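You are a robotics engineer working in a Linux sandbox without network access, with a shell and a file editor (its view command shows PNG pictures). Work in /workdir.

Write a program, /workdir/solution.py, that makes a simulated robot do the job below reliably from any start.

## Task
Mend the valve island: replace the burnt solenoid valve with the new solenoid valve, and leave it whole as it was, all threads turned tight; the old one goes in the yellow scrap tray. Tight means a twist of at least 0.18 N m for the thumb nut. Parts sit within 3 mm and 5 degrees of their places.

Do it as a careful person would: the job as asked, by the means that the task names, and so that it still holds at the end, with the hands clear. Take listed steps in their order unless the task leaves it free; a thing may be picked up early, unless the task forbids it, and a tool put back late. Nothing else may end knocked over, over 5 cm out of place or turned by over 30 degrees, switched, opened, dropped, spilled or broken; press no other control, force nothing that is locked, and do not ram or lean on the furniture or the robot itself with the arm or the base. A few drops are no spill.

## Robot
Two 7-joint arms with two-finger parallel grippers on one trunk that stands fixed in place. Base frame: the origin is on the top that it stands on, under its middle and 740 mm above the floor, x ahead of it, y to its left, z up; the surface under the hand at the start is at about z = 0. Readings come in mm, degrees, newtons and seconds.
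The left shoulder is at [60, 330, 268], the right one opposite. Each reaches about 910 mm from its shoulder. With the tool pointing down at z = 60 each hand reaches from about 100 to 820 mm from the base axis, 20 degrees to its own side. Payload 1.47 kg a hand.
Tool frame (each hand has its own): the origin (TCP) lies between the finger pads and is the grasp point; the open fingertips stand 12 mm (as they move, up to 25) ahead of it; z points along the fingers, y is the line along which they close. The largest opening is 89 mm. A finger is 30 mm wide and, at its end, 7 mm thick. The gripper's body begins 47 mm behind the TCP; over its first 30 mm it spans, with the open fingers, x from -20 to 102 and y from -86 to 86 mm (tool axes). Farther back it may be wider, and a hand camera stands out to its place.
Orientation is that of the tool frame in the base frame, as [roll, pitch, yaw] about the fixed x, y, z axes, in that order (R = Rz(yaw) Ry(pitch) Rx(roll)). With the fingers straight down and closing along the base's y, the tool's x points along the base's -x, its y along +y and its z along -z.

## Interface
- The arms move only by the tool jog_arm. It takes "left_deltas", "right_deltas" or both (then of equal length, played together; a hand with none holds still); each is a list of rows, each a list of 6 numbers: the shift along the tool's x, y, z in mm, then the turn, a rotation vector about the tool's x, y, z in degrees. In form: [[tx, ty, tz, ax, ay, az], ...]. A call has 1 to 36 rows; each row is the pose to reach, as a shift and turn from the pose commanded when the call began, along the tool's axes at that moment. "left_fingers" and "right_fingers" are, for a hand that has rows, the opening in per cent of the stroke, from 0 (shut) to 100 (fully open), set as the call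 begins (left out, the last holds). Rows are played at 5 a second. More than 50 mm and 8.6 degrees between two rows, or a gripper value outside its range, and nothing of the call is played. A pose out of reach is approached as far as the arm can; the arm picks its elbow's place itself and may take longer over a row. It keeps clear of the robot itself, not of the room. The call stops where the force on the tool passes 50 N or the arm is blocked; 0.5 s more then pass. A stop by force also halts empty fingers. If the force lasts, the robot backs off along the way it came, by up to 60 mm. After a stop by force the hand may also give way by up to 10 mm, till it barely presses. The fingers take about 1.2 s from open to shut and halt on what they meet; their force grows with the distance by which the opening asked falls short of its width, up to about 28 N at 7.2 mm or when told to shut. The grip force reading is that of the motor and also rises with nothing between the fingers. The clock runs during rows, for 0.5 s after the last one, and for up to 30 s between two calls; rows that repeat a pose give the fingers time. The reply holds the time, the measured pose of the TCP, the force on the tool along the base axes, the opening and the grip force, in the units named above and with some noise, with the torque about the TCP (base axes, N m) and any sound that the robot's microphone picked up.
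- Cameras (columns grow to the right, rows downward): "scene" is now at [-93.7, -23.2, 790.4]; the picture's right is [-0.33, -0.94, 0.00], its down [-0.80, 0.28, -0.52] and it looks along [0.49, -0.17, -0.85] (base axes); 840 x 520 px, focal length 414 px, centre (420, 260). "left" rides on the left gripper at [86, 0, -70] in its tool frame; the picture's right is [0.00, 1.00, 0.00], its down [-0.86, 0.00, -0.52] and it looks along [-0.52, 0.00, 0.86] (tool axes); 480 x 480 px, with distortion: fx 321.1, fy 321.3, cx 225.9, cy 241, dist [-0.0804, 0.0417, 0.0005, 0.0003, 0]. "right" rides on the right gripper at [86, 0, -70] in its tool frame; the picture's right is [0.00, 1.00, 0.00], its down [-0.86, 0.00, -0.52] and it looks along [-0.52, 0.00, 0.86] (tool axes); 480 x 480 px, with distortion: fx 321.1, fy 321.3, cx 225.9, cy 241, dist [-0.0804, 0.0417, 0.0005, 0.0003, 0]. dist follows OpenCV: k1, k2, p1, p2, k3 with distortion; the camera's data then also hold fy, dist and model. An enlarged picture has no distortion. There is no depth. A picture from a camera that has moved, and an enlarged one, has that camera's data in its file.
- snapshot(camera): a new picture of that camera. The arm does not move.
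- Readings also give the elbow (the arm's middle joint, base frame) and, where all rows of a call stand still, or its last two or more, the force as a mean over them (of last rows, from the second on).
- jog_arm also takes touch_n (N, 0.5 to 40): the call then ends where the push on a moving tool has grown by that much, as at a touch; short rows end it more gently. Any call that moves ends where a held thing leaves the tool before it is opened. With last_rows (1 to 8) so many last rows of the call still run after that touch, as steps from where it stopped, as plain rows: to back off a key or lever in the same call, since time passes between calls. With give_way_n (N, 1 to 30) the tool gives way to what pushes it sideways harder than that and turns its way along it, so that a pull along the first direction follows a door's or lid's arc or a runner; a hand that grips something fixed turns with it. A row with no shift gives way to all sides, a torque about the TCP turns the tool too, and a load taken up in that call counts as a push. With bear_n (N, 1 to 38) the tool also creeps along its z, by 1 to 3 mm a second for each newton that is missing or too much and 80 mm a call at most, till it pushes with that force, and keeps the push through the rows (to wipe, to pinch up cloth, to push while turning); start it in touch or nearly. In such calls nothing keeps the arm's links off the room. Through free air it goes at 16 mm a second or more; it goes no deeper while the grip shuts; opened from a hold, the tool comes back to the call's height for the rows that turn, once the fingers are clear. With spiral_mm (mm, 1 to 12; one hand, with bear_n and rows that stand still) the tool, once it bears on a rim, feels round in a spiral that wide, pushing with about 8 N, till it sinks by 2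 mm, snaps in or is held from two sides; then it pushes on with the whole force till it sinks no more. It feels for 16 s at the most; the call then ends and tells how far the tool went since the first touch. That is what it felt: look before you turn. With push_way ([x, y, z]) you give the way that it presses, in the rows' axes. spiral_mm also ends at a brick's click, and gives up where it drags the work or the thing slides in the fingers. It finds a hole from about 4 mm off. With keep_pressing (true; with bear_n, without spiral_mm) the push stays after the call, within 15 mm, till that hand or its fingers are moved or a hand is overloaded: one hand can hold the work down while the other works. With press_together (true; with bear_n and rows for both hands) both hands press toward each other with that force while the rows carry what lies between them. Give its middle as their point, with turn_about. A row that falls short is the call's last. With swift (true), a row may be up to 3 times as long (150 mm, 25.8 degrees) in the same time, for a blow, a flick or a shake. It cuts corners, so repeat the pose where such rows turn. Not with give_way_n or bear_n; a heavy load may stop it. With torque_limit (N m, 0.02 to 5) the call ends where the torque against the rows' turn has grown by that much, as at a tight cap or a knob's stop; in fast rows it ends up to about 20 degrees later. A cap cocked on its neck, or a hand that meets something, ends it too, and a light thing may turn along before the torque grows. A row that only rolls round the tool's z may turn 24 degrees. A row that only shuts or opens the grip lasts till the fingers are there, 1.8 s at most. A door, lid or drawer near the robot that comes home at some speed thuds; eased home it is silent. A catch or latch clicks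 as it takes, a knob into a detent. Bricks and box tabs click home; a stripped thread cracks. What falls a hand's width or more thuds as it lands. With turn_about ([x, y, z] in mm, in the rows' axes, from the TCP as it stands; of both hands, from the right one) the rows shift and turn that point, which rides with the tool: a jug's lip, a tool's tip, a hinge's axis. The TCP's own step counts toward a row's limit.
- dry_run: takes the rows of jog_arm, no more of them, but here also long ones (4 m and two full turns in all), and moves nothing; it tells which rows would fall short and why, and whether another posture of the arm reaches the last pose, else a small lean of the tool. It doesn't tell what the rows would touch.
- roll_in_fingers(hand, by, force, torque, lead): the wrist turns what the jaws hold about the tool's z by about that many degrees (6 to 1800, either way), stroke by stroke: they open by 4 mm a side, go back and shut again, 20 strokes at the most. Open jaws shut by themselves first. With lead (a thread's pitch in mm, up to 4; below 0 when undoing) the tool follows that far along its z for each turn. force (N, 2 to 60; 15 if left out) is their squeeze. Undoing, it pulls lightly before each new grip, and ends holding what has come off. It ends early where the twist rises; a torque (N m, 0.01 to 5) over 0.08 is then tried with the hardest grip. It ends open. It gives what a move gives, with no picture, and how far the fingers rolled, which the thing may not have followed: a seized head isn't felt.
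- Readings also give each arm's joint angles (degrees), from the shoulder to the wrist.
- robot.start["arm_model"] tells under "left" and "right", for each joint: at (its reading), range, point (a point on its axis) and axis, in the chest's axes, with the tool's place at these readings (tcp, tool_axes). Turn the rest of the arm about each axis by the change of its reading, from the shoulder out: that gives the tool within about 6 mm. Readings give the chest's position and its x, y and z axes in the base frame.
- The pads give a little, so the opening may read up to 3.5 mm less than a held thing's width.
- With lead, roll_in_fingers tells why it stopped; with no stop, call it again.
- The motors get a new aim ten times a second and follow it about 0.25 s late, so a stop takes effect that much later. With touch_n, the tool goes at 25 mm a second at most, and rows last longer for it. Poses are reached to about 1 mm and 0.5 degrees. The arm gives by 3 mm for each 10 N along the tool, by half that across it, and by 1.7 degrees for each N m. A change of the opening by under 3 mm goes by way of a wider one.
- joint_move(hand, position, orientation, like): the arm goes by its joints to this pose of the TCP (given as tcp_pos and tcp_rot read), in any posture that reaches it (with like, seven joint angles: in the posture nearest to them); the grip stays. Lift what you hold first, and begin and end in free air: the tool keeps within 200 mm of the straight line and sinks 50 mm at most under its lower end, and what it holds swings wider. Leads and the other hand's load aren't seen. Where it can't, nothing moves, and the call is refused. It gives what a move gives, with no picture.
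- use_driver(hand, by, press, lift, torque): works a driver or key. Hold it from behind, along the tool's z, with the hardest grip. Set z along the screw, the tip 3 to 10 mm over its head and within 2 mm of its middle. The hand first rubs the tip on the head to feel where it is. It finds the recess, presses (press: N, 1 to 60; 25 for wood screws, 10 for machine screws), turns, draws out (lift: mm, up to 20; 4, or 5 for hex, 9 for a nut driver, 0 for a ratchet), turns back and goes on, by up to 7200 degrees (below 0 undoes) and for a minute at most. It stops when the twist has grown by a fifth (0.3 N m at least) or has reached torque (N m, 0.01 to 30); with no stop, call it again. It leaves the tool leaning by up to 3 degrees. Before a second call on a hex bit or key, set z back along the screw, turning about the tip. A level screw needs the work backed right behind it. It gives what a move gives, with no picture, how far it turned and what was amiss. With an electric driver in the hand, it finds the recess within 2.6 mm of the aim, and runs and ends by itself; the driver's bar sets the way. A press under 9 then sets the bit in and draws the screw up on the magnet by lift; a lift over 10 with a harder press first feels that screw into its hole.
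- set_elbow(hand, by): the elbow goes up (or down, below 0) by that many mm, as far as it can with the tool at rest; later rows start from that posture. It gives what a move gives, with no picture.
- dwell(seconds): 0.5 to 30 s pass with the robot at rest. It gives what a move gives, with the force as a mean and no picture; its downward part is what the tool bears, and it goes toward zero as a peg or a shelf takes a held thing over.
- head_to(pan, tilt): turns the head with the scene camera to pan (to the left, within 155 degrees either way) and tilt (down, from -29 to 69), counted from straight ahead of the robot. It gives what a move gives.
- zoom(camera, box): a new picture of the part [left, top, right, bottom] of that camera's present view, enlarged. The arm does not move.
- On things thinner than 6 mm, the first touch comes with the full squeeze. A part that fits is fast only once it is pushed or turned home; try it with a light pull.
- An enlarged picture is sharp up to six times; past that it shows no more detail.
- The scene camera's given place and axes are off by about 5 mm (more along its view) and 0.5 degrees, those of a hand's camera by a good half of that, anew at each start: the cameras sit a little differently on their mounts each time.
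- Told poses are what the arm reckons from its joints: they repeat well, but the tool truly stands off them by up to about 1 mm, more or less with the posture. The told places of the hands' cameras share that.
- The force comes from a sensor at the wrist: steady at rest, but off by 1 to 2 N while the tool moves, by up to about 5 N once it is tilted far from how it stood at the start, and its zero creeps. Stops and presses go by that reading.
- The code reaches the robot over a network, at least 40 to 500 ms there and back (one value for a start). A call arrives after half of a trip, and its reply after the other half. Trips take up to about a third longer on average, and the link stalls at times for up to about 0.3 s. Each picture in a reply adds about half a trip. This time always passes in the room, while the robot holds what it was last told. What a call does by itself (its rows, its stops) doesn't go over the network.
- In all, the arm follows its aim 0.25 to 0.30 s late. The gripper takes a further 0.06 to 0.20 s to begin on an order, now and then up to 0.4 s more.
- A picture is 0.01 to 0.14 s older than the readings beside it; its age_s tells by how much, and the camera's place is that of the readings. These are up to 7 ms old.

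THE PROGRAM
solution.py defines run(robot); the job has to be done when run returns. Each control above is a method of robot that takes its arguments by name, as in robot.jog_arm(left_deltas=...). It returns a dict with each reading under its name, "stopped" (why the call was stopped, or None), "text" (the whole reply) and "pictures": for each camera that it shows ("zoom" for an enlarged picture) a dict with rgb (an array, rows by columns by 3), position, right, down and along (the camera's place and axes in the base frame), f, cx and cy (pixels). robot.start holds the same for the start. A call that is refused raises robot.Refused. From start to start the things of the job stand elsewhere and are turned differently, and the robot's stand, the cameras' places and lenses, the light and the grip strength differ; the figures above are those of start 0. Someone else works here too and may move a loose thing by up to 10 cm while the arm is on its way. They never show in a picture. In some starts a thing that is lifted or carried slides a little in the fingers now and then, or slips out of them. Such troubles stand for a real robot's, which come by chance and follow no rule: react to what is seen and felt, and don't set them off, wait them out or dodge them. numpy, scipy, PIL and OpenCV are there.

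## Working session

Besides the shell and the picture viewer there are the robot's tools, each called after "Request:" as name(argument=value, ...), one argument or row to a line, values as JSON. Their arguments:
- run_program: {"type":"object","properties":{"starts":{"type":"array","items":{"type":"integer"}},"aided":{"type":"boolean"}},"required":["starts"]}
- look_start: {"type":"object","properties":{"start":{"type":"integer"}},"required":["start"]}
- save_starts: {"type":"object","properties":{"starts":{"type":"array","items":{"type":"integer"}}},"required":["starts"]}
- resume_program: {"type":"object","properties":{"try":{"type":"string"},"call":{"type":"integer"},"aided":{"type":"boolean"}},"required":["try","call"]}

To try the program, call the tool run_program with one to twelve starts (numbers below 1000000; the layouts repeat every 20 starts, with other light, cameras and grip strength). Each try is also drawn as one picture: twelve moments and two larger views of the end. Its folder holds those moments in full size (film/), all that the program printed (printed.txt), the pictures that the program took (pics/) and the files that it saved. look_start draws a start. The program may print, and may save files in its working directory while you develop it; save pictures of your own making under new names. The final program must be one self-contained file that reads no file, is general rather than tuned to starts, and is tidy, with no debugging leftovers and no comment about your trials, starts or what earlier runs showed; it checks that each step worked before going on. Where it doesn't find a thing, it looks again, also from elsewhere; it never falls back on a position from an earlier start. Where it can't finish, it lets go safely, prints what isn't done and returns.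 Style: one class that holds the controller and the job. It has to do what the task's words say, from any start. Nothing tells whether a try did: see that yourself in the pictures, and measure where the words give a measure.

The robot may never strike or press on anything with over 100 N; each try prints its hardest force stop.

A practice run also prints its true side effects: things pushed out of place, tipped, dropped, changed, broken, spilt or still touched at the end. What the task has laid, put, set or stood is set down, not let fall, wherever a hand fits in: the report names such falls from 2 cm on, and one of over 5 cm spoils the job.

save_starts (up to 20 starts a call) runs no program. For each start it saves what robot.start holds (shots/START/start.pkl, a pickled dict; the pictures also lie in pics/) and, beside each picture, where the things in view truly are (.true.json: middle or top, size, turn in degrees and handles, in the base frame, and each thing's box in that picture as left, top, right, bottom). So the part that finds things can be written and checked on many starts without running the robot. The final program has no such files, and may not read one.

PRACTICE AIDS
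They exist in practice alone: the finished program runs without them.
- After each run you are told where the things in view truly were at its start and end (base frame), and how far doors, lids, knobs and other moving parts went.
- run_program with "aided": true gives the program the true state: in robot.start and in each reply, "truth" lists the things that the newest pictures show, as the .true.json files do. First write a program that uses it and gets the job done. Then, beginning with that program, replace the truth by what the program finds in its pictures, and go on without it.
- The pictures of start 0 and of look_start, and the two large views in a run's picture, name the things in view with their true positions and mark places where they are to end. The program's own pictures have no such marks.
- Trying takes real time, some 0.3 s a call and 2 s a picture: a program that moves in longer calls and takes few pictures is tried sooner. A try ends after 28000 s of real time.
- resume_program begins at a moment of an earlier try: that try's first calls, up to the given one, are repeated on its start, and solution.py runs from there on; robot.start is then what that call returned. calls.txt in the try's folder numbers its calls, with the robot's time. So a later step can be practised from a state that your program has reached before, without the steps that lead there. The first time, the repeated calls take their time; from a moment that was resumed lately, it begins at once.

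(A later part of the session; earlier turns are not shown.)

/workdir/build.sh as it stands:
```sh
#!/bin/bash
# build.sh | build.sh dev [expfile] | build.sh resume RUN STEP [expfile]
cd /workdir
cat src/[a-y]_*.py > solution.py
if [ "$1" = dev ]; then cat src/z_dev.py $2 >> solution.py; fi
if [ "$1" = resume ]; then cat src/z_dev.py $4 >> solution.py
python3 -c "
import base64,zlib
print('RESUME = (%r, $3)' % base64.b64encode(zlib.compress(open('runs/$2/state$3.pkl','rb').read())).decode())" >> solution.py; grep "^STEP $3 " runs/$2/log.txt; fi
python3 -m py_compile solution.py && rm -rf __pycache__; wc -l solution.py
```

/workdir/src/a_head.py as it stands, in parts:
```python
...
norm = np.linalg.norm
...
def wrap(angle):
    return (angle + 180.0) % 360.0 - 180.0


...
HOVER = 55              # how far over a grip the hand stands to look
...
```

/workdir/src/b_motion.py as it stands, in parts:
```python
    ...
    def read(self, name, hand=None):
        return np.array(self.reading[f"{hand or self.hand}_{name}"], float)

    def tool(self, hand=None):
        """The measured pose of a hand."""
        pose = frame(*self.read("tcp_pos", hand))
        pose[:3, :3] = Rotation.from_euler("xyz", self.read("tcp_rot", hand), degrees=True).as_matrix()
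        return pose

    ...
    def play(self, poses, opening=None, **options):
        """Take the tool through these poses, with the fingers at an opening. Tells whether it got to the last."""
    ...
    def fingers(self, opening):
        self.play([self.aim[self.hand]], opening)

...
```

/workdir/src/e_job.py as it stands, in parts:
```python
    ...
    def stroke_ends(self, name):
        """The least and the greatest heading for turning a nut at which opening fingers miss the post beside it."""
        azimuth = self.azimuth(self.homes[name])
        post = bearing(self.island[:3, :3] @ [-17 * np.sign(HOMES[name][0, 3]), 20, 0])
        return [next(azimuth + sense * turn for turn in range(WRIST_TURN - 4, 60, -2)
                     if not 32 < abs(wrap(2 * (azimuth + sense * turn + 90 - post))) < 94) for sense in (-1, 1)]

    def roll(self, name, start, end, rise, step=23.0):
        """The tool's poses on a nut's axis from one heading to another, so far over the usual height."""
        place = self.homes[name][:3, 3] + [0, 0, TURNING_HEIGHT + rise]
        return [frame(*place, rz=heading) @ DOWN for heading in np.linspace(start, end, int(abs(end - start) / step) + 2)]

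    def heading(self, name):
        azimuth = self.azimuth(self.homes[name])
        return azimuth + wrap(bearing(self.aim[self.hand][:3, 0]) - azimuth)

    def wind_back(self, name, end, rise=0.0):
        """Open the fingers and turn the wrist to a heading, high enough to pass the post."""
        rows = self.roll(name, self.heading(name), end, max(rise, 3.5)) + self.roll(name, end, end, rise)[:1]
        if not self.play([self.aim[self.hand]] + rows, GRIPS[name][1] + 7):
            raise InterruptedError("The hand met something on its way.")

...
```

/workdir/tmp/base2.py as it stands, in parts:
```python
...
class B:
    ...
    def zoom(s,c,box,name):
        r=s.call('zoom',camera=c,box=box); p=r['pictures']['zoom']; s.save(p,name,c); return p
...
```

Request:
run_program(
  starts=[308,300],
  aided=true,
)

```text
start 308: the program ran to its end; ended at 827 s after 333 calls; force stops 0; side effects: none; picture: runs/038_start308/film.png
truly, at the start (base frame, mm): clamp bar middle [274.0, -108.0, 69.0], turned -45.0 degrees; solenoid valve middle [238.0, -54.0, 50.0], turned -45.0 degrees; solenoid valve middle [260.0, -76.0, 50.0], turned -45.0 degrees; solenoid valve middle [283.0, -99.0, 50.0], turned -45.0 degrees; new solenoid valve middle [222.0, 107.0, 25.0], turned 153.0 degrees; solenoid valve middle [328.0, -144.0, 50.0], turned -45.0 degrees; thumb nut middle [195.0, -28.0, 72.0], turned -45.0 degrees; thumb nut middle [354.0, -187.0, 72.0], turned -45.0 degrees; contact bridge middle [295.0, -87.0, 78.0], turned -45.0 degrees; burnt solenoid valve middle [305.0, -122.0, 50.0], turned -45.0 degrees; yellow scrap tray top [502.0, -304.0, 4.0], turned -45.0 degrees; leaflet middle [523.0, 9.0, 133.0], turned -49.0 degrees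; scrap tray middle [502.0, -304.0, 15.0], turned -45.0 degrees; valve holder middle [99.0, 99.0, 8.0], turned -45.0 degrees
truly, at the end (base frame, mm): clamp bar middle [274.0, -107.0, 69.0], turned -45.0 degrees; solenoid valve middle [238.0, -54.0, 50.0], turned -45.0 degrees; solenoid valve middle [260.0, -76.0, 50.0], turned -45.0 degrees; solenoid valve middle [283.0, -99.0, 50.0], turned -45.0 degrees; new solenoid valve middle [306.0, -121.0, 50.0], turned -45.0 degrees; solenoid valve middle [328.0, -144.0, 50.0], turned -45.0 degrees; thumb nut middle [195.0, -28.0, 72.0], turned -74.0 degrees; thumb nut middle [354.0, -187.0, 72.0], turned -70.0 degrees; contact bridge middle [295.0, -87.0, 79.0], turned -45.0 degrees; burnt solenoid valve middle [502.0, -304.0, 29.0], turned 135.0 degrees; yellow scrap tray top [502.0, -304.0, 4.0], turned -45.0 degrees; leaflet middle [523.0, 9.0, 133.0], turned -49.0 degrees; valve holder middle [99.0, 99.0, 8.0], turned -45.0 degrees; scrap tray middle [502.0, -304.0, 15.0], turned -45.0 degrees
The bridge slipped out of the fingers.

start 300: the program ran to its end; ended at 574 s after 282 calls; force stops 0; side effects: none; picture: runs/038_start300/film.png
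truly, at the start (base frame, mm): clamp bar middle [310.0, -143.0, 69.0], turned -45.0 degrees; solenoid valve middle [273.0, -89.0, 50.0], turned -45.0 degrees; solenoid valve middle [296.0, -112.0, 50.0], turned -45.0 degrees; solenoid valve middle [318.0, -134.0, 50.0], turned -45.0 degrees; new solenoid valve middle [271.0, 51.0, 25.0], turned -10.0 degrees; solenoid valve middle [363.0, -180.0, 50.0], turned -45.0 degrees; thumb nut middle [231.0, -64.0, 72.0], turned -45.0 degrees; thumb nut middle [389.0, -222.0, 72.0], turned -45.0 degrees; contact bridge middle [330.0, -122.0, 78.0], turned -45.0 degrees; burnt solenoid valve middle [341.0, -157.0, 50.0], turned -45.0 degrees; yellow scrap tray top [537.0, -340.0, 4.0], turned -45.0 degrees; leaflet middle [485.0, 79.0, 133.0], turned -44.0 degrees; scrap tray middle [537.0, -340.0, 15.0], turned -45.0 degrees; valve holder middle [134.0, 64.0, 8.0], turned -45.0 degrees
truly, at the end (base frame, mm): clamp bar middle [310.0, -142.0, 69.0], turned -45.0 degrees; solenoid valve middle [273.0, -89.0, 50.0], turned -45.0 degrees; solenoid valve middle [296.0, -112.0, 50.0], turned -45.0 degrees; solenoid valve middle [318.0, -134.0, 50.0], turned -45.0 degrees; new solenoid valve middle [341.0, -157.0, 50.0], turned -45.0 degrees; solenoid valve middle [363.0, -180.0, 50.0], turned -45.0 degrees; thumb nut middle [231.0, -64.0, 72.0], turned -59.0 degrees; thumb nut middle [389.0, -222.0, 72.0], turned -16.0 degrees; contact bridge middle [330.0, -123.0, 78.0], turned -45.0 degrees; burnt solenoid valve middle [539.0, -340.0, 29.0], turned 135.0 degrees; yellow scrap tray top [537.0, -340.0, 4.0], turned -45.0 degrees; leaflet middle [485.0, 79.0, 133.0], turned -44.0 degrees; valve holder middle [134.0, 64.0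, 8.0], turned -45.0 degrees; scrap tray middle [537.0, -340.0, 15.0], turned -45.0 degrees
```

```bash
cd /workdir && ./build.sh && cmp solution.py tmp/final_037.py && awk '$2>355 && $2<660 {printf "%s:%s:%s ", $1,int($2),substr($4,1,4)}' runs/037_start308/calls.txt; echo; python3 - <<'EOF'
import cv2,glob,numpy as np,os
fs=sorted(glob.glob('/workdir/runs/037_start308/pics/*zoom.png'))
fs=[f for f in fs if 150<=int(os.path.basename(f)[:3])<=262]
ims=[]
for f in fs:
    im=cv2.resize(cv2.imread(f),(200,200)); cv2.putText(im,os.path.basename(f)[:3],(3,16),0,.55,(0,0,255),2); ims.append(im)
while len(ims)%8: ims.append(ims[0]*0)
cv2.imwrite('/workdir/tmp/a.png',np.vstack([np.hstack(ims[i:i+8]) for i in range(0,len(ims),8)])); print(len(fs))
EOF
```

```text
1470 solution.py
161:356:join 162:357:zoom 163:362:zoom 164:365:zoom 165:369:join 166:369:zoom 167:373:join 168:373:zoom 169:378:join 170:379:zoom 171:394:join 172:394:zoom 173:396:jog_ 174:399:jog_ 175:401:jog_ 176:402:zoom 177:403:jog_ 178:405:jog_ 179:408:join 180:409:jog_ 181:410:zoom 182:411:jog_ 183:413:jog_ 184:416:jog_ 185:417:jog_ 186:419:jog_ 187:421:join 188:422:zoom 189:426:zoom 190:430:join 191:430:zoom 192:433:join 193:436:join 194:436:zoom 195:438:jog_ 196:444:join 197:445:jog_ 198:446:zoom 199:455:join 200:456:zoom 201:458:jog_ 202:461:jog_ 203:463:jog_ 204:463:zoom 205:464:jog_ 206:469:jog_ 207:470:join 208:472:jog_ 209:474:jog_ 210:476:jog_ 211:478:join 212:479:zoom 213:483:zoom 214:486:join 215:486:zoom 216:490:join 217:490:zoom 218:496:join 219:497:zoom 220:505:join 221:506:zoom 222:508:jog_ 223:511:jog_ 224:513:jog_ 225:514:zoom 226:515:jog_ 227:520:jog_ 228:522:join 229:527:join 230:527:zoom 231:529:jog_ 232:531:jog_ 233:534:jog_ 234:535:jog_ 235:536:jog_ 236:540:join 237:540:zoom 238:542:zoom 239:546:join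 240:546:zoom 241:550:join 242:550:zoom 243:556:join 244:556:zoom 245:565:join 246:565:zoom 247:568:jog_ 248:571:jog_ 249:573:jog_ 250:574:zoom 251:575:jog_ 252:578:join 253:578:zoom 254:580:jog_ 255:583:jog_ 256:585:jog_ 257:588:jog_ 258:589:jog_ 259:591:jog_ 260:593:jog_ 261:595:jog_ 262:596:jog_ 263:598:join 264:599:zoom 265:600:jog_ 266:604:jog_ 267:605:jog_ 268:606:zoom 269:607:jog_ 270:609:jog_ 271:611:join 272:611:zoom 273:613:jog_ 274:615:jog_ 275:618:jog_ 276:620:jog_ 277:621:jog_ 278:622:jog_ 279:627:join 280:628:zoom 281:630:jog_ 282:633:jog_ 283:635:jog_ 284:635:zoom 285:637:jog_ 286:638:jog_ 287:640:join 288:640:zoom 289:642:jog_ 290:643:jog_ 291:646:jog_ 292:647:jog_ 293:649:jog_ 294:654:jog_ 295:658:jog_ 
31
```

View /workdir/tmp/a.png

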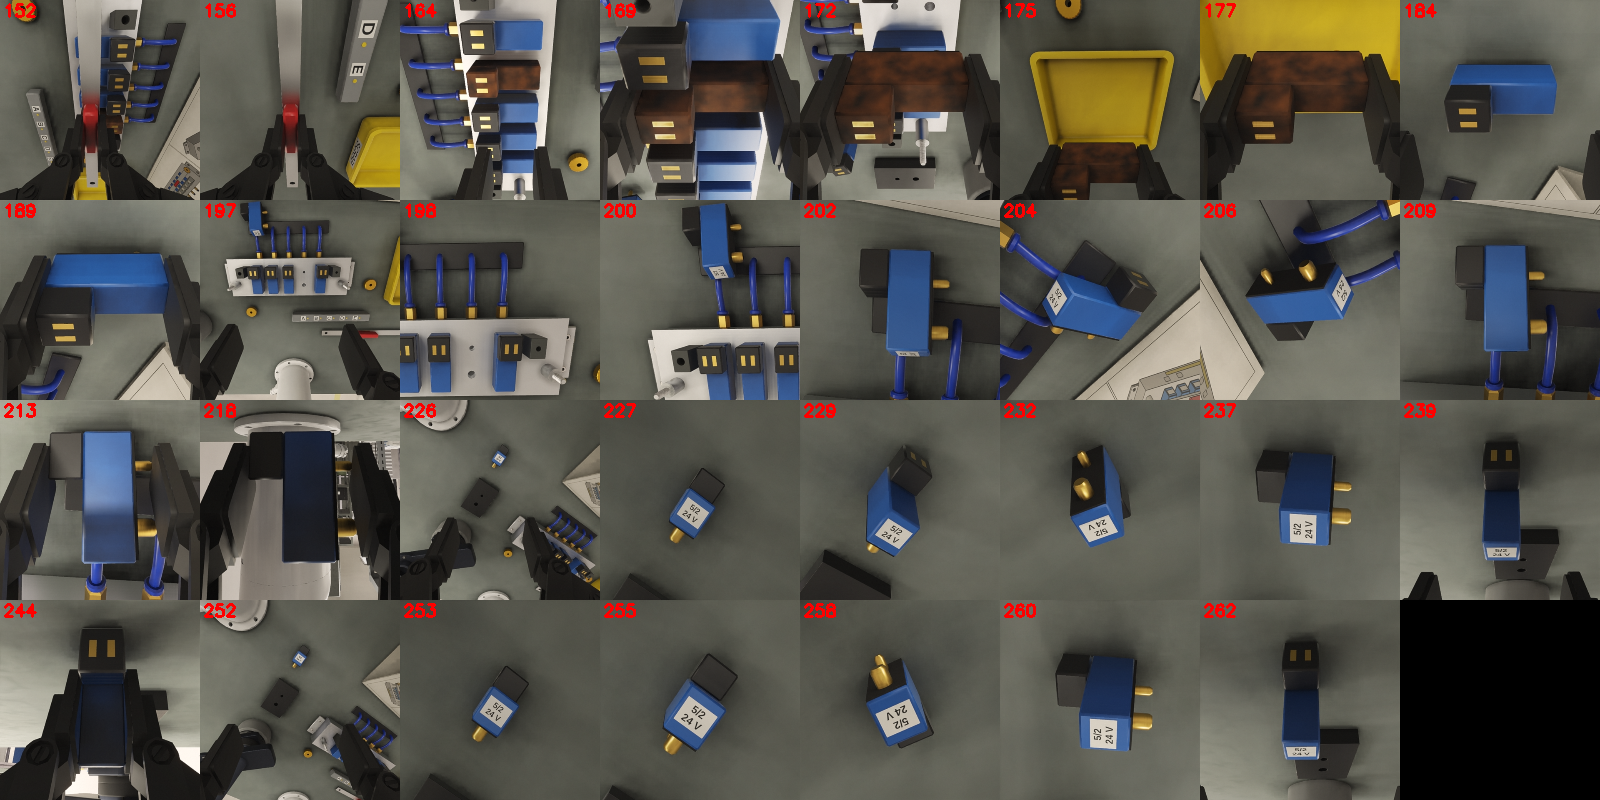

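Request:
run_program(
  starts=[311,312,313,314,315,316,317,318,319,332],
)

```text
start 311: the program ran to its end; ended at 594 s after 280 calls; force stops 0; side effects: none; picture: runs/039_start311/film.png
truly, at the start (base frame, mm): clamp bar middle [274.0, -108.0, 69.0], turned -45.0 degrees; solenoid valve middle [238.0, -54.0, 50.0], turned -45.0 degrees; solenoid valve middle [260.0, -76.0, 50.0], turned -45.0 degrees; solenoid valve middle [283.0, -99.0, 50.0], turned -45.0 degrees; new solenoid valve middle [212.0, 98.0, 25.0], turned 29.0 degrees; solenoid valve middle [328.0, -144.0, 50.0], turned -45.0 degrees; thumb nut middle [195.0, -28.0, 72.0], turned -45.0 degrees; thumb nut middle [354.0, -187.0, 72.0], turned -45.0 degrees; contact bridge middle [295.0, -87.0, 78.0], turned -45.0 degrees; burnt solenoid valve middle [305.0, -122.0, 50.0], turned -45.0 degrees; yellow scrap tray top [502.0, -304.0, 4.0], turned -45.0 degrees; leaflet middle [492.0, 54.0, 133.0], turned -43.0 degrees; scrap tray middle [502.0, -304.0, 15.0], turned -45.0 degrees; valve holder middle [99.0, 99.0, 8.0], turned -45.0 degrees
truly, at the end (base frame, mm): clamp bar middle [275.0, -108.0, 69.0], turned -45.0 degrees; solenoid valve middle [238.0, -54.0, 50.0], turned -45.0 degrees; solenoid valve middle [260.0, -76.0, 50.0], turned -45.0 degrees; solenoid valve middle [283.0, -99.0, 50.0], turned -45.0 degrees; new solenoid valve middle [306.0, -122.0, 50.0], turned -45.0 degrees; solenoid valve middle [328.0, -144.0, 50.0], turned -45.0 degrees; thumb nut middle [195.0, -28.0, 72.0], turned -74.0 degrees; thumb nut middle [354.0, -187.0, 72.0], turned -69.0 degrees; contact bridge middle [295.0, -87.0, 78.0], turned -45.0 degrees; burnt solenoid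 valve middle [502.0, -304.0, 29.0], turned 135.0 degrees; yellow scrap tray top [502.0, -304.0, 4.0], turned -45.0 degrees; leaflet middle [492.0, 54.0, 133.0], turned -43.0 degrees; valve holder middle [99.0, 99.0, 8.0], turned -45.0 degrees; scrap tray middle [502.0, -304.0, 15.0], turned -45.0 degrees
Done: look round
Done: take the contact bridge off
Done: take the nut at A off
Done: take the nut at E off
Done: take the clamp bar off
Done: find the burnt valve
Done: put the burnt valve in the tray
Done: plug the new valve in
Done: lay the clamp bar on
Done: tighten the nut at A
Done: tighten the nut at E
Done: plug the contact bridge on

start 312: the program ran to its end; ended at 616 s after 280 calls; force stops 0; side effects: none; picture: runs/039_start312/film.png
truly, at the start (base frame, mm): clamp bar middle [317.0, 150.0, 69.0], turned -135.0 degrees; solenoid valve middle [371.0, 187.0, 50.0], turned -135.0 degrees; solenoid valve middle [348.0, 164.0, 50.0], turned -135.0 degrees; solenoid valve middle [325.0, 141.0, 50.0], turned -135.0 degrees; new solenoid valve middle [421.0, 329.0, 25.0], turned -49.0 degrees; solenoid valve middle [280.0, 96.0, 50.0], turned -135.0 degrees; thumb nut middle [396.0, 229.0, 72.0], turned -135.0 degrees; thumb nut middle [238.0, 71.0, 72.0], turned -135.0 degrees; contact bridge middle [337.0, 129.0, 78.0], turned -135.0 degrees; burnt solenoid valve middle [303.0, 119.0, 50.0], turned -135.0 degrees; yellow scrap tray top [120.0, -78.0, 4.0], turned -135.0 degrees; leaflet middle [564.0, 69.0, 133.0], turned -123.0 degrees; valve holder middle [523.0, 325.0, 8.0], turned -135.0 degrees; scrap tray middle [120.0, -78.0, 15.0], turned -135.0 degrees
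truly, at the end (base frame, mm): clamp bar middle [317.0, 149.0, 69.0], turned -135.0 degrees; solenoid valve middle [371.0, 187.0, 50.0], turned -135.0 degrees; solenoid valve middle [348.0, 164.0, 50.0], turned -135.0 degrees; solenoid valve middle [325.0, 141.0, 50.0], turned -135.0 degrees; new solenoid valve middle [303.0, 119.0, 50.0], turned -135.0 degrees; solenoid valve middle [280.0, 96.0, 50.0], turned -135.0 degrees; thumb nut middle [396.0, 229.0, 72.0], turned -113.0 degrees; thumb nut middle [238.0, 71.0, 72.0], turned -149.0 degrees; contact bridge middle [337.0, 130.0, 78.0], turned -135.0 degrees; burnt solenoid valve middle [121.0, -78.0, 29.0], turned 45.0 degrees; yellow scrap tray top [120.0, -78.0, 4.0], turned -135.0 degrees; leaflet middle [564.0, 69.0, 133.0], turned -123.0 degrees; valve holder middle [523.0, 325.0, 8.0], turned -135.0 degrees; scrap tray middle [120.0, -78.0, 15.0], turned -135.0 degrees
Done: look round
Done: take the contact bridge off
Done: take the nut at A off
Done: take the nut at E off
Done: take the clamp bar off
Done: find the burnt valve
Done: put the burnt valve in the tray
Done: plug the new valve in
Done: lay the clamp bar on
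Done: tighten the nut at A
Done: tighten the nut at E
Done: plug the contact bridge on

start 313: the program ran to its end; ended at 641 s after 277 calls; force stops 0; side effects: none; picture: runs/039_start313/film.png
truly, at the start (base frame, mm): clamp bar middle [345.0, -178.0, 69.0], turned -45.0 degrees; solenoid valve middle [308.0, -125.0, 50.0], turned -45.0 degrees; solenoid valve middle [331.0, -147.0, 50.0], turned -45.0 degrees; solenoid valve middle [354.0, -170.0, 50.0], turned -45.0 degrees; new solenoid valve middle [245.0, -219.0, 25.0], turned 150.0 degrees; solenoid valve middle [399.0, -215.0, 50.0], turned -45.0 degrees; thumb nut middle [266.0, -99.0, 72.0], turned -45.0 degrees; thumb nut middle [424.0, -257.0, 72.0], turned -45.0 degrees; contact bridge middle [366.0, -158.0, 78.0], turned -45.0 degrees; burnt solenoid valve middle [376.0, -192.0, 50.0], turned -45.0 degrees; yellow scrap tray top [573.0, -375.0, 4.0], turned -45.0 degrees; scrap tray middle [573.0, -375.0, 15.0], turned -45.0 degrees; leaflet middle [463.0, 75.0, 133.0], turned -49.0 degrees; valve holder middle [170.0, 28.0, 8.0], turned -45.0 degrees
truly, at the end (base frame, mm): clamp bar middle [345.0, -178.0, 69.0], turned -45.0 degrees; solenoid valve middle [308.0, -125.0, 50.0], turned -45.0 degrees; solenoid valve middle [331.0, -147.0, 50.0], turned -45.0 degrees; solenoid valve middle [354.0, -170.0, 50.0], turned -45.0 degrees; new solenoid valve middle [376.0, -192.0, 50.0], turned -45.0 degrees; solenoid valve middle [399.0, -215.0, 50.0], turned -45.0 degrees; thumb nut middle [266.0, -99.0, 72.0], turned -58.0 degrees; thumb nut middle [424.0, -257.0, 72.0], turned 31.0 degrees; contact bridge middle [366.0, -158.0, 78.0], turned -45.0 degrees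; burnt solenoid valve middle [573.0, -375.0, 29.0], turned -45.0 degrees; yellow scrap tray top [573.0, -375.0, 4.0], turned -45.0 degrees; leaflet middle [463.0, 75.0, 133.0], turned -49.0 degrees; valve holder middle [170.0, 28.0, 8.0], turned -45.0 degrees; scrap tray middle [573.0, -375.0, 15.0], turned -45.0 degrees
Done: look round
Done: take the contact bridge off
Done: take the nut at A off
Done: take the nut at E off
Done: take the clamp bar off
Done: find the burnt valve
Done: put the burnt valve in the tray
Done: plug the new valve in
Done: lay the clamp bar on
Done: tighten the nut at A
Done: tighten the nut at E
Done: plug the contact bridge on

start 314: the program ran to its end; ended at 681 s after 285 calls; force stops 0; side effects: none; picture: runs/039_start314/film.png
truly, at the start (base frame, mm): clamp bar middle [345.0, -178.0, 69.0], turned -45.0 degrees; solenoid valve middle [308.0, -125.0, 50.0], turned -45.0 degrees; solenoid valve middle [331.0, -147.0, 50.0], turned -45.0 degrees; solenoid valve middle [354.0, -170.0, 50.0], turned -45.0 degrees; new solenoid valve middle [309.0, 20.0, 25.0], turned -27.0 degrees; solenoid valve middle [399.0, -215.0, 50.0], turned -45.0 degrees; thumb nut middle [266.0, -99.0, 72.0], turned -45.0 degrees; thumb nut middle [424.0, -257.0, 72.0], turned -45.0 degrees; contact bridge middle [366.0, -158.0, 78.0], turned -45.0 degrees; burnt solenoid valve middle [376.0, -192.0, 50.0], turned -45.0 degrees; yellow scrap tray top [573.0, -375.0, 4.0], turned -45.0 degrees; leaflet middle [574.0, -28.0, 133.0], turned -48.0 degrees; scrap tray middle [573.0, -375.0, 15.0], turned -45.0 degrees; valve holder middle [170.0, 28.0, 8.0], turned -45.0 degrees
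truly, at the end (base frame, mm): clamp bar middle [346.0, -179.0, 69.0], turned -45.0 degrees; solenoid valve middle [308.0, -125.0, 50.0], turned -45.0 degrees; solenoid valve middle [331.0, -147.0, 50.0], turned -45.0 degrees; solenoid valve middle [354.0, -170.0, 50.0], turned -45.0 degrees; new solenoid valve middle [376.0, -192.0, 50.0], turned -45.0 degrees; solenoid valve middle [399.0, -215.0, 50.0], turned -45.0 degrees; thumb nut middle [266.0, -99.0, 72.0], turned -58.0 degrees; thumb nut middle [424.0, -257.0, 72.0], turned 31.0 degrees; contact bridge middle [366.0, -158.0, 78.0], turned -45.0 degrees; burnt solenoid valve middle [573.0, -375.0, 29.0], turned 135.0 degrees; yellow scrap tray top [573.0, -375.0, 4.0], turned -45.0 degrees; leaflet middle [574.0, -28.0, 133.0], turned -48.0 degrees; valve holder middle [170.0, 28.0, 8.0], turned -45.0 degrees; scrap tray middle [573.0, -375.0, 15.0], turned -45.0 degrees
Done: look round
Done: take the contact bridge off
Done: take the nut at A off
Done: take the nut at E off
Done: take the clamp bar off
Done: find the burnt valve
Done: put the burnt valve in the tray
Done: plug the new valve in
Done: lay the clamp bar on
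Done: tighten the nut at A
Done: tighten the nut at E
Done: plug the contact bridge on

start 315: the program ran to its end; ended at 608 s after 285 calls; force stops 0; side effects: none; picture: runs/039_start315/film.png
truly, at the start (base frame, mm): clamp bar middle [345.0, -178.0, 69.0], turned -45.0 degrees; solenoid valve middle [308.0, -125.0, 50.0], turned -45.0 degrees; solenoid valve middle [331.0, -147.0, 50.0], turned -45.0 degrees; solenoid valve middle [354.0, -170.0, 50.0], turned -45.0 degrees; new solenoid valve middle [284.0, 122.0, 25.0], turned 29.0 degrees; solenoid valve middle [399.0, -215.0, 50.0], turned -45.0 degrees; thumb nut middle [266.0, -99.0, 72.0], turned -45.0 degrees; thumb nut middle [424.0, -257.0, 72.0], turned -45.0 degrees; contact bridge middle [366.0, -158.0, 78.0], turned -45.0 degrees; burnt solenoid valve middle [376.0, -192.0, 50.0], turned -45.0 degrees; yellow scrap tray top [573.0, -375.0, 4.0], turned -45.0 degrees; leaflet middle [589.0, -59.0, 133.0], turned -38.0 degrees; scrap tray middle [573.0, -375.0, 15.0], turned -45.0 degrees
truly, at the end (base frame, mm): clamp bar middle [345.0, -178.0, 69.0], turned -45.0 degrees; solenoid valve middle [308.0, -125.0, 50.0], turned -45.0 degrees; solenoid valve middle [331.0, -147.0, 50.0], turned -45.0 degrees; solenoid valve middle [354.0, -170.0, 50.0], turned -45.0 degrees; new solenoid valve middle [376.0, -192.0, 50.0], turned -45.0 degrees; solenoid valve middle [399.0, -215.0, 50.0], turned -45.0 degrees; thumb nut middle [266.0, -99.0, 72.0], turned -55.0 degrees; thumb nut middle [424.0, -257.0, 72.0], turned 30.0 degrees; contact bridge middle [366.0, -158.0, 79.0], turned -45.0 degrees; burnt solenoid valve middle [573.0, -375.0, 29.0], turned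 135.0 degrees; yellow scrap tray top [573.0, -375.0, 4.0], turned -45.0 degrees; leaflet middle [589.0, -59.0, 133.0], turned -38.0 degrees; valve holder middle [170.0, 28.0, 8.0], turned -45.0 degrees; scrap tray middle [573.0, -375.0, 15.0], turned -45.0 degrees
Done: look round
Done: take the contact bridge off
Done: take the nut at A off
Done: take the nut at E off
Done: take the clamp bar off
Done: find the burnt valve
Done: put the burnt valve in the tray
Done: plug the new valve in
Done: lay the clamp bar on
Done: tighten the nut at A
Done: tighten the nut at E
Done: plug the contact bridge on

start 316: the program ran to its end; ended at 658 s after 295 calls; force stops 0; side effects: none; picture: runs/039_start316/film.png
truly, at the start (base frame, mm): clamp bar middle [345.0, -108.0, 69.0], turned -45.0 degrees; solenoid valve middle [308.0, -54.0, 50.0], turned -45.0 degrees; solenoid valve middle [331.0, -76.0, 50.0], turned -45.0 degrees; solenoid valve middle [354.0, -99.0, 50.0], turned -45.0 degrees; new solenoid valve middle [201.0, -62.0, 25.0], turned -116.0 degrees; solenoid valve middle [399.0, -144.0, 50.0], turned -45.0 degrees; thumb nut middle [266.0, -28.0, 72.0], turned -45.0 degrees; thumb nut middle [424.0, -187.0, 72.0], turned -45.0 degrees; contact bridge middle [366.0, -87.0, 78.0], turned -45.0 degrees; burnt solenoid valve middle [376.0, -122.0, 50.0], turned -45.0 degrees; yellow scrap tray top [573.0, -304.0, 4.0], turned -45.0 degrees; leaflet middle [599.0, 12.0, 133.0], turned -44.0 degrees; valve holder middle [170.0, 99.0, 8.0], turned -45.0 degrees; scrap tray middle [573.0, -304.0, 15.0], turned -45.0 degrees
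truly, at the end (base frame, mm): clamp bar middle [345.0, -107.0, 69.0], turned -45.0 degrees; solenoid valve middle [308.0, -54.0, 50.0], turned -45.0 degrees; solenoid valve middle [331.0, -76.0, 50.0], turned -45.0 degrees; solenoid valve middle [354.0, -99.0, 50.0], turned -45.0 degrees; new solenoid valve middle [376.0, -122.0, 50.0], turned -45.0 degrees; solenoid valve middle [399.0, -144.0, 50.0], turned -45.0 degrees; thumb nut middle [266.0, -28.0, 72.0], turned -59.0 degrees; thumb nut middle [424.0, -187.0, 72.0], turned -68.0 degrees; contact bridge middle [366.0, -87.0, 79.0], turned -45.0 degrees; burnt solenoid valve middle [573.0, -303.0, 29.0], turned 135.0 degrees; yellow scrap tray top [573.0, -304.0, 4.0], turned -45.0 degrees; leaflet middle [599.0, 12.0, 133.0], turned -44.0 degrees; valve holder middle [170.0, 99.0, 8.0], turned -45.0 degrees; scrap tray middle [573.0, -304.0, 15.0], turned -45.0 degrees
Done: look round
Done: take the contact bridge off
Done: take the nut at A off
Done: take the nut at E off
Done: take the clamp bar off
Done: find the burnt valve
Done: put the burnt valve in the tray
Done: plug the new valve in
Done: lay the clamp bar on
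Done: tighten the nut at A
Done: tighten the nut at E
Done: plug the contact bridge on

start 317: the program ran to its end; ended at 601 s after 291 calls; force stops 0; side effects: none; picture: runs/039_start317/film.png
truly, at the start (base frame, mm): clamp bar middle [345.0, -108.0, 69.0], turned -45.0 degrees; solenoid valve middle [308.0, -54.0, 50.0], turned -45.0 degrees; solenoid valve middle [331.0, -76.0, 50.0], turned -45.0 degrees; solenoid valve middle [354.0, -99.0, 50.0], turned -45.0 degrees; new solenoid valve middle [230.0, 38.0, 25.0], turned -61.0 degrees; solenoid valve middle [399.0, -144.0, 50.0], turned -45.0 degrees; thumb nut middle [266.0, -28.0, 72.0], turned -45.0 degrees; thumb nut middle [424.0, -187.0, 72.0], turned -45.0 degrees; contact bridge middle [366.0, -87.0, 78.0], turned -45.0 degrees; burnt solenoid valve middle [376.0, -122.0, 50.0], turned -45.0 degrees; yellow scrap tray top [573.0, -304.0, 4.0], turned -45.0 degrees; leaflet middle [560.0, 57.0, 133.0], turned -40.0 degrees; scrap tray middle [573.0, -304.0, 15.0], turned -45.0 degrees; valve holder middle [170.0, 99.0, 8.0], turned -45.0 degrees
truly, at the end (base frame, mm): clamp bar middle [345.0, -108.0, 69.0], turned -45.0 degrees; solenoid valve middle [308.0, -54.0, 50.0], turned -45.0 degrees; solenoid valve middle [331.0, -76.0, 50.0], turned -45.0 degrees; solenoid valve middle [354.0, -99.0, 50.0], turned -45.0 degrees; new solenoid valve middle [376.0, -122.0, 50.0], turned -45.0 degrees; solenoid valve middle [399.0, -144.0, 50.0], turned -45.0 degrees; thumb nut middle [266.0, -28.0, 72.0], turned -58.0 degrees; thumb nut middle [424.0, -187.0, 72.0], turned -59.0 degrees; contact bridge middle [366.0, -87.0, 79.0], turned -45.0 degrees; burnt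 solenoid valve middle [574.0, -304.0, 29.0], turned 135.0 degrees; yellow scrap tray top [573.0, -304.0, 4.0], turned -45.0 degrees; leaflet middle [560.0, 57.0, 133.0], turned -40.0 degrees; valve holder middle [170.0, 99.0, 8.0], turned -45.0 degrees; scrap tray middle [573.0, -304.0, 15.0], turned -45.0 degrees
Done: look round
Done: take the contact bridge off
Done: take the nut at A off
Done: take the nut at E off
Done: take the clamp bar off
Done: find the burnt valve
Done: put the burnt valve in the tray
Done: plug the new valve in
Done: lay the clamp bar on
Done: tighten the nut at A
Done: tighten the nut at E
Done: plug the contact bridge on

start 318: the program ran to its end; ended at 584 s after 282 calls; force stops 0; side effects: none; picture: runs/039_start318/film.png
truly, at the start (base frame, mm): clamp bar middle [310.0, -143.0, 69.0], turned -45.0 degrees; solenoid valve middle [273.0, -89.0, 50.0], turned -45.0 degrees; solenoid valve middle [296.0, -112.0, 50.0], turned -45.0 degrees; solenoid valve middle [318.0, -134.0, 50.0], turned -45.0 degrees; new solenoid valve middle [128.0, 185.0, 25.0], turned -113.0 degrees; solenoid valve middle [363.0, -180.0, 50.0], turned -45.0 degrees; thumb nut middle [231.0, -64.0, 72.0], turned -45.0 degrees; thumb nut middle [389.0, -222.0, 72.0], turned -45.0 degrees; contact bridge middle [330.0, -122.0, 78.0], turned -45.0 degrees; burnt solenoid valve middle [341.0, -157.0, 50.0], turned -45.0 degrees; yellow scrap tray top [537.0, -340.0, 4.0], turned -45.0 degrees; leaflet middle [498.0, 52.0, 133.0], turned -50.0 degrees; scrap tray middle [537.0, -340.0, 15.0], turned -45.0 degrees
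truly, at the end (base frame, mm): clamp bar middle [309.0, -142.0, 69.0], turned -45.0 degrees; solenoid valve middle [273.0, -89.0, 50.0], turned -45.0 degrees; solenoid valve middle [296.0, -112.0, 50.0], turned -45.0 degrees; solenoid valve middle [318.0, -134.0, 50.0], turned -45.0 degrees; new solenoid valve middle [341.0, -157.0, 50.0], turned -45.0 degrees; solenoid valve middle [363.0, -180.0, 50.0], turned -45.0 degrees; thumb nut middle [231.0, -64.0, 72.0], turned -58.0 degrees; thumb nut middle [389.0, -222.0, 72.0], turned -16.0 degrees; contact bridge middle [330.0, -123.0, 78.0], turned -45.0 degrees; burnt solenoid valve middle [537.0, -339.0, 29.0], turned 135.0 degrees; yellow scrap tray top [537.0, -340.0, 4.0], turned -45.0 degrees; leaflet middle [498.0, 52.0, 133.0], turned -50.0 degrees; valve holder middle [134.0, 64.0, 8.0], turned -45.0 degrees; scrap tray middle [537.0, -340.0, 15.0], turned -45.0 degrees
Done: look round
Done: take the contact bridge off
Done: take the nut at A off
Done: take the nut at E off
Done: take the clamp bar off
Done: find the burnt valve
Done: put the burnt valve in the tray
Done: plug the new valve in
Done: lay the clamp bar on
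Done: tighten the nut at A
Done: tighten the nut at E
Done: plug the contact bridge on

start 319: the program ran to its end; ended at 669 s after 284 calls; force stops 0; side effects: none; picture: runs/039_start319/film.png
truly, at the start (base frame, mm): clamp bar middle [345.0, -178.0, 69.0], turned -45.0 degrees; solenoid valve middle [308.0, -125.0, 50.0], turned -45.0 degrees; solenoid valve middle [331.0, -147.0, 50.0], turned -45.0 degrees; solenoid valve middle [354.0, -170.0, 50.0], turned -45.0 degrees; new solenoid valve middle [273.0, 162.0, 25.0], turned 56.0 degrees; solenoid valve middle [399.0, -215.0, 50.0], turned -45.0 degrees; thumb nut middle [266.0, -99.0, 72.0], turned -45.0 degrees; thumb nut middle [424.0, -257.0, 72.0], turned -45.0 degrees; contact bridge middle [366.0, -158.0, 78.0], turned -45.0 degrees; burnt solenoid valve middle [376.0, -192.0, 50.0], turned -45.0 degrees; yellow scrap tray top [573.0, -375.0, 4.0], turned -45.0 degrees; scrap tray middle [573.0, -375.0, 15.0], turned -45.0 degrees; leaflet middle [597.0, -60.0, 133.0], turned -50.0 degrees; valve holder middle [170.0, 28.0, 8.0], turned -45.0 degrees
truly, at the end (base frame, mm): clamp bar middle [345.0, -178.0, 69.0], turned -45.0 degrees; solenoid valve middle [308.0, -125.0, 50.0], turned -45.0 degrees; solenoid valve middle [331.0, -147.0, 50.0], turned -45.0 degrees; solenoid valve middle [354.0, -170.0, 50.0], turned -45.0 degrees; new solenoid valve middle [376.0, -192.0, 50.0], turned -45.0 degrees; solenoid valve middle [399.0, -215.0, 50.0], turned -45.0 degrees; thumb nut middle [266.0, -99.0, 72.0], turned -56.0 degrees; thumb nut middle [424.0, -257.0, 72.0], turned 31.0 degrees; contact bridge middle [366.0, -158.0, 78.0], turned -45.0 degrees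; burnt solenoid valve middle [573.0, -375.0, 29.0], turned 135.0 degrees; yellow scrap tray top [573.0, -375.0, 4.0], turned -45.0 degrees; leaflet middle [597.0, -60.0, 133.0], turned -50.0 degrees; valve holder middle [170.0, 28.0, 8.0], turned -45.0 degrees; scrap tray middle [573.0, -375.0, 15.0], turned -45.0 degrees
Done: look round
Done: take the contact bridge off
Done: take the nut at A off
Done: take the nut at E off
Done: take the clamp bar off
Done: find the burnt valve
Done: put the burnt valve in the tray
Done: plug the new valve in
Done: lay the clamp bar on
Done: tighten the nut at A
Done: tighten the nut at E
Done: plug the contact bridge on

start 332: the program ran to its end; ended at 793 s after 315 calls; force stops 0; side effects: none; picture: runs/039_start332/film.png
truly, at the start (base frame, mm): clamp bar middle [317.0, 150.0, 69.0], turned -135.0 degrees; solenoid valve middle [371.0, 187.0, 50.0], turned -135.0 degrees; solenoid valve middle [348.0, 164.0, 50.0], turned -135.0 degrees; solenoid valve middle [325.0, 141.0, 50.0], turned -135.0 degrees; new solenoid valve middle [421.0, 329.0, 25.0], turned -49.0 degrees; solenoid valve middle [280.0, 96.0, 50.0], turned -135.0 degrees; thumb nut middle [396.0, 229.0, 72.0], turned -135.0 degrees; thumb nut middle [238.0, 71.0, 72.0], turned -135.0 degrees; contact bridge middle [337.0, 129.0, 78.0], turned -135.0 degrees; burnt solenoid valve middle [303.0, 119.0, 50.0], turned -135.0 degrees; yellow scrap tray top [120.0, -78.0, 4.0], turned -135.0 degrees; leaflet middle [564.0, 69.0, 133.0], turned -123.0 degrees; valve holder middle [523.0, 325.0, 8.0], turned -135.0 degrees
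truly, at the end (base frame, mm): clamp bar middle [317.0, 149.0, 69.0], turned -135.0 degrees; solenoid valve middle [371.0, 187.0, 50.0], turned -135.0 degrees; solenoid valve middle [348.0, 164.0, 50.0], turned -135.0 degrees; solenoid valve middle [325.0, 141.0, 50.0], turned -135.0 degrees; new solenoid valve middle [303.0, 119.0, 50.0], turned -135.0 degrees; solenoid valve middle [280.0, 96.0, 50.0], turned -135.0 degrees; thumb nut middle [396.0, 229.0, 72.0], turned -115.0 degrees; thumb nut middle [238.0, 71.0, 72.0], turned -150.0 degrees; contact bridge middle [337.0, 130.0, 79.0], turned -135.0 degrees; burnt solenoid valve middle [120.0, -78.0, 29.0], turned 45.0 degrees; yellow scrap tray top [120.0, -78.0, 4.0], turned -135.0 degrees; leaflet middle [564.0, 69.0, 133.0], turned -123.0 degrees; valve holder middle [523.0, 325.0, 8.0], turned -135.0 degrees; scrap tray middle [120.0, -78.0, 15.0], turned -135.0 degrees
Done: look round
Done: take the contact bridge off
Done: take the nut at A off
Done: take the nut at E off
Done: take the clamp bar off
Done: find the burnt valve
The burnt valve has slid far in the fingers.
Done: put the burnt valve in the tray
Done: plug the new valve in
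Done: lay the clamp bar on
Done: tighten the nut at A
Done: tighten the nut at E
Done: plug the contact bridge on
```

Request:
run_program(
  starts=[5,325],
)

```text
start 5: the simulator could not run this start; take another

start 325: the program ran to its end; ended at 629 s after 280 calls; force stops 0; side effects: none; picture: runs/040_start325/film.png
truly, at the start (base frame, mm): clamp bar middle [274.0, -37.0, 69.0], turned -45.0 degrees; solenoid valve middle [238.0, 17.0, 50.0], turned -45.0 degrees; solenoid valve middle [260.0, -6.0, 50.0], turned -45.0 degrees; solenoid valve middle [283.0, -28.0, 50.0], turned -45.0 degrees; new solenoid valve middle [154.0, -131.0, 25.0], turned 28.0 degrees; solenoid valve middle [328.0, -74.0, 50.0], turned -45.0 degrees; thumb nut middle [195.0, 42.0, 72.0], turned -45.0 degrees; thumb nut middle [354.0, -116.0, 72.0], turned -45.0 degrees; contact bridge middle [295.0, -16.0, 78.0], turned -45.0 degrees; burnt solenoid valve middle [305.0, -51.0, 50.0], turned -45.0 degrees; yellow scrap tray top [502.0, -233.0, 4.0], turned -45.0 degrees; scrap tray middle [502.0, -233.0, 15.0], turned -45.0 degrees; leaflet middle [495.0, 110.0, 133.0], turned -38.0 degrees
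truly, at the end (base frame, mm): clamp bar middle [275.0, -36.0, 69.0], turned -45.0 degrees; solenoid valve middle [238.0, 17.0, 50.0], turned -45.0 degrees; solenoid valve middle [260.0, -6.0, 50.0], turned -45.0 degrees; solenoid valve middle [283.0, -28.0, 50.0], turned -45.0 degrees; new solenoid valve middle [306.0, -51.0, 50.0], turned -45.0 degrees; solenoid valve middle [328.0, -74.0, 50.0], turned -45.0 degrees; thumb nut middle [195.0, 42.0, 72.0], turned -33.0 degrees; thumb nut middle [354.0, -116.0, 72.0], turned -60.0 degrees; contact bridge middle [295.0, -16.0, 78.0], turned -45.0 degrees; burnt solenoid valve middle [503.0, -234.0, 29.0], turned 135.0 degrees; yellow scrap tray top [502.0, -233.0, 4.0], turned -45.0 degrees; leaflet middle [495.0, 110.0, 133.0], turned -38.0 degrees; valve holder middle [99.0, 170.0, 8.0], turned -45.0 degrees; scrap tray middle [502.0, -233.0, 15.0], turned -45.0 degrees
Done: look round
Done: take the contact bridge off
Done: take the nut at A off
Done: take the nut at E off
Done: take the clamp bar off
Done: find the burnt valve
Done: put the burnt valve in the tray
Done: plug the new valve in
Done: lay the clamp bar on
Done: tighten the nut at A
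Done: tighten the nut at E
Done: plug the contact bridge on
```

```bash
cd /workdir; for r in runs/038_* runs/036_*; do echo "$r"; grep -E "'limit': 0.(25|42)" $r/log.txt | sed -E "s/.*'limit': ([0-9.]+).* (h[-0-9.]+) t.* (Tz[^ ]*) (op[^ ]*) (.*)/  \1 \2 \3 \5/" | cut -c1-120; done; grep -l -i "crack" runs/03[2-8]*/log.txt
```

```text
runs/038_start300
runs/038_start308
runs/036_start149
runs/036_start152
runs/036_start163
runs/036_start167
runs/036_start174
runs/036_start178
```

```bash
cd /workdir && for r in runs/038_* runs/036_*; do echo "$r $(grep -E "limit': 0.(25|42)" $r/log.txt | sed -E "s/.*limit': ([0-9.]+).* (Tz[^ ]*) op[^ ]* (STOP)?.*yaw (\[[^]]*\]).*/[\1 \2 \3 \4]/" | tr '\n' ' ')"; done; cmp solution.py tmp/final_037.py && cmp solution.py runs/040_start325/solution.py && echo same; grep -c "" solution.py
```

```text
runs/038_start300 [0.25 Tz0.06 STOP [-53.0]] [0.42 Tz-0.09 STOP [-59.0]] [0.25 Tz-0.03 STOP [-6.0]] [0.42 Tz-0.05 STOP [-16.0]] 
runs/038_start308 [0.25 Tz-0.1 STOP [-65.0]] [0.42 Tz-0.06 STOP [-74.0]] [0.25 Tz-0.14 STOP [-62.0]] [0.42 Tz-0.07 STOP [-70.0]] 
runs/036_start149 [0.25 Tz-0.11 STOP [8.0]] [0.42 Tz-0.13 STOP [-1.0]] [0.25 Tz-0.2 STOP [-53.0]] [0.42 Tz-0.04 STOP [-63.0]] 
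runs/036_start152 [0.25 Tz-0.14 STOP [-66.0]] [0.42 Tz-0.07 STOP [-74.0]] [0.25 Tz-0.05 STOP [-132.0]] [0.42 Tz-0.01 STOP [-141.0]] 
runs/036_start163 [0.25 Tz-0.17 STOP [-39.0]] [0.42 Tz-0.04 STOP [-48.0]] [0.25 Tz-0.06 STOP [-28.0]] [0.42 Tz-0.09 STOP [-37.0]] 
runs/036_start167 [0.25 Tz-0.2 STOP [39.0]] [0.42 Tz-0.04 STOP [30.0]] [0.25 Tz-0.16 STOP [-124.0]] [0.42 Tz-0.04 STOP [-133.0]] 
runs/036_start174 [0.25 Tz-0.22 STOP [-90.0]] [0.42 Tz-0.09 STOP [-99.0]] [0.25 Tz-0.1 STOP [72.0]] [0.42 Tz0.02 STOP [67.0]] 
runs/036_start178 [0.25 Tz-0.17 STOP [-23.0]] [0.42 Tz-0.06 STOP [-32.0]] [0.25 Tz-0.21 STOP [-29.0]] [0.42 Tz-0.03 STOP [-36.0]] 
same
1470
```

View /workdir/runs/040_start325/film.png

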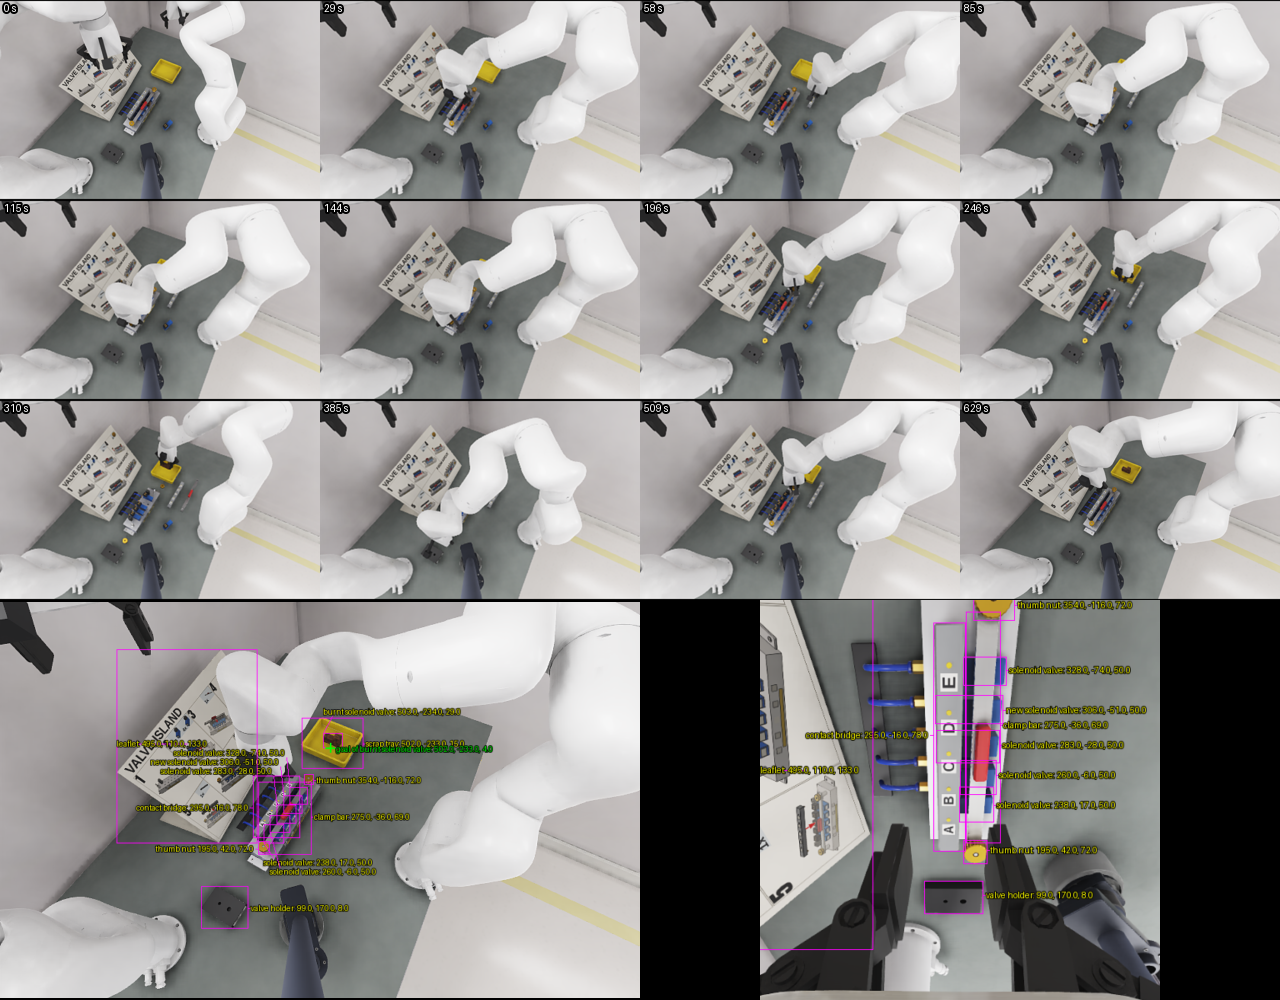

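```bash
cd /workdir && cat > tmp/x_twist.py <<'EOF'


DevBase = Dev
class Dev(DevBase):
    """practice only: after a nut is done, turns it on in small steps and notes the steady twist and its true turn"""
    def screw_on(s):
        name = s.held
        super().screw_on()
        low, high = s.stroke_ends(name)
        s.wind_back(name, high)
        s.play([s.aim[s.hand]] * 4); zero = s.read("ft_torque")[2]
        def yaw():
            return [t["yaw"] for t in s.reading.get("truth") or [] if t["name"] == "thumb nut" and norm(t["centre"][:2] - s.tool()[:2, 3]) < 20]
        out = [f"open {yaw()}"]; first = yaw()
        s.fingers(0)
        for k in np.arange(0, 70, 1.5):
            s.play([s.roll(name, high - k, high - k, 0)[0]] * 5)
            out.append(f"{s.read('ft_torque')[2] - zero:.2f}/{(yaw() or [0])[0]:.0f}")
            if first and yaw() and abs(wrap(yaw()[0] - first[0])) >= 5: break
        s.log.write(f"     TWIST {name} " + " ".join(out) + "\n")
        s.wind_back(name, s.heading(name), HOVER / 2)
    def steps(s):
        return super().steps()[:-1]
EOF
./build.sh dev tmp/x_twist.py
```

```text
1624 solution.py
```

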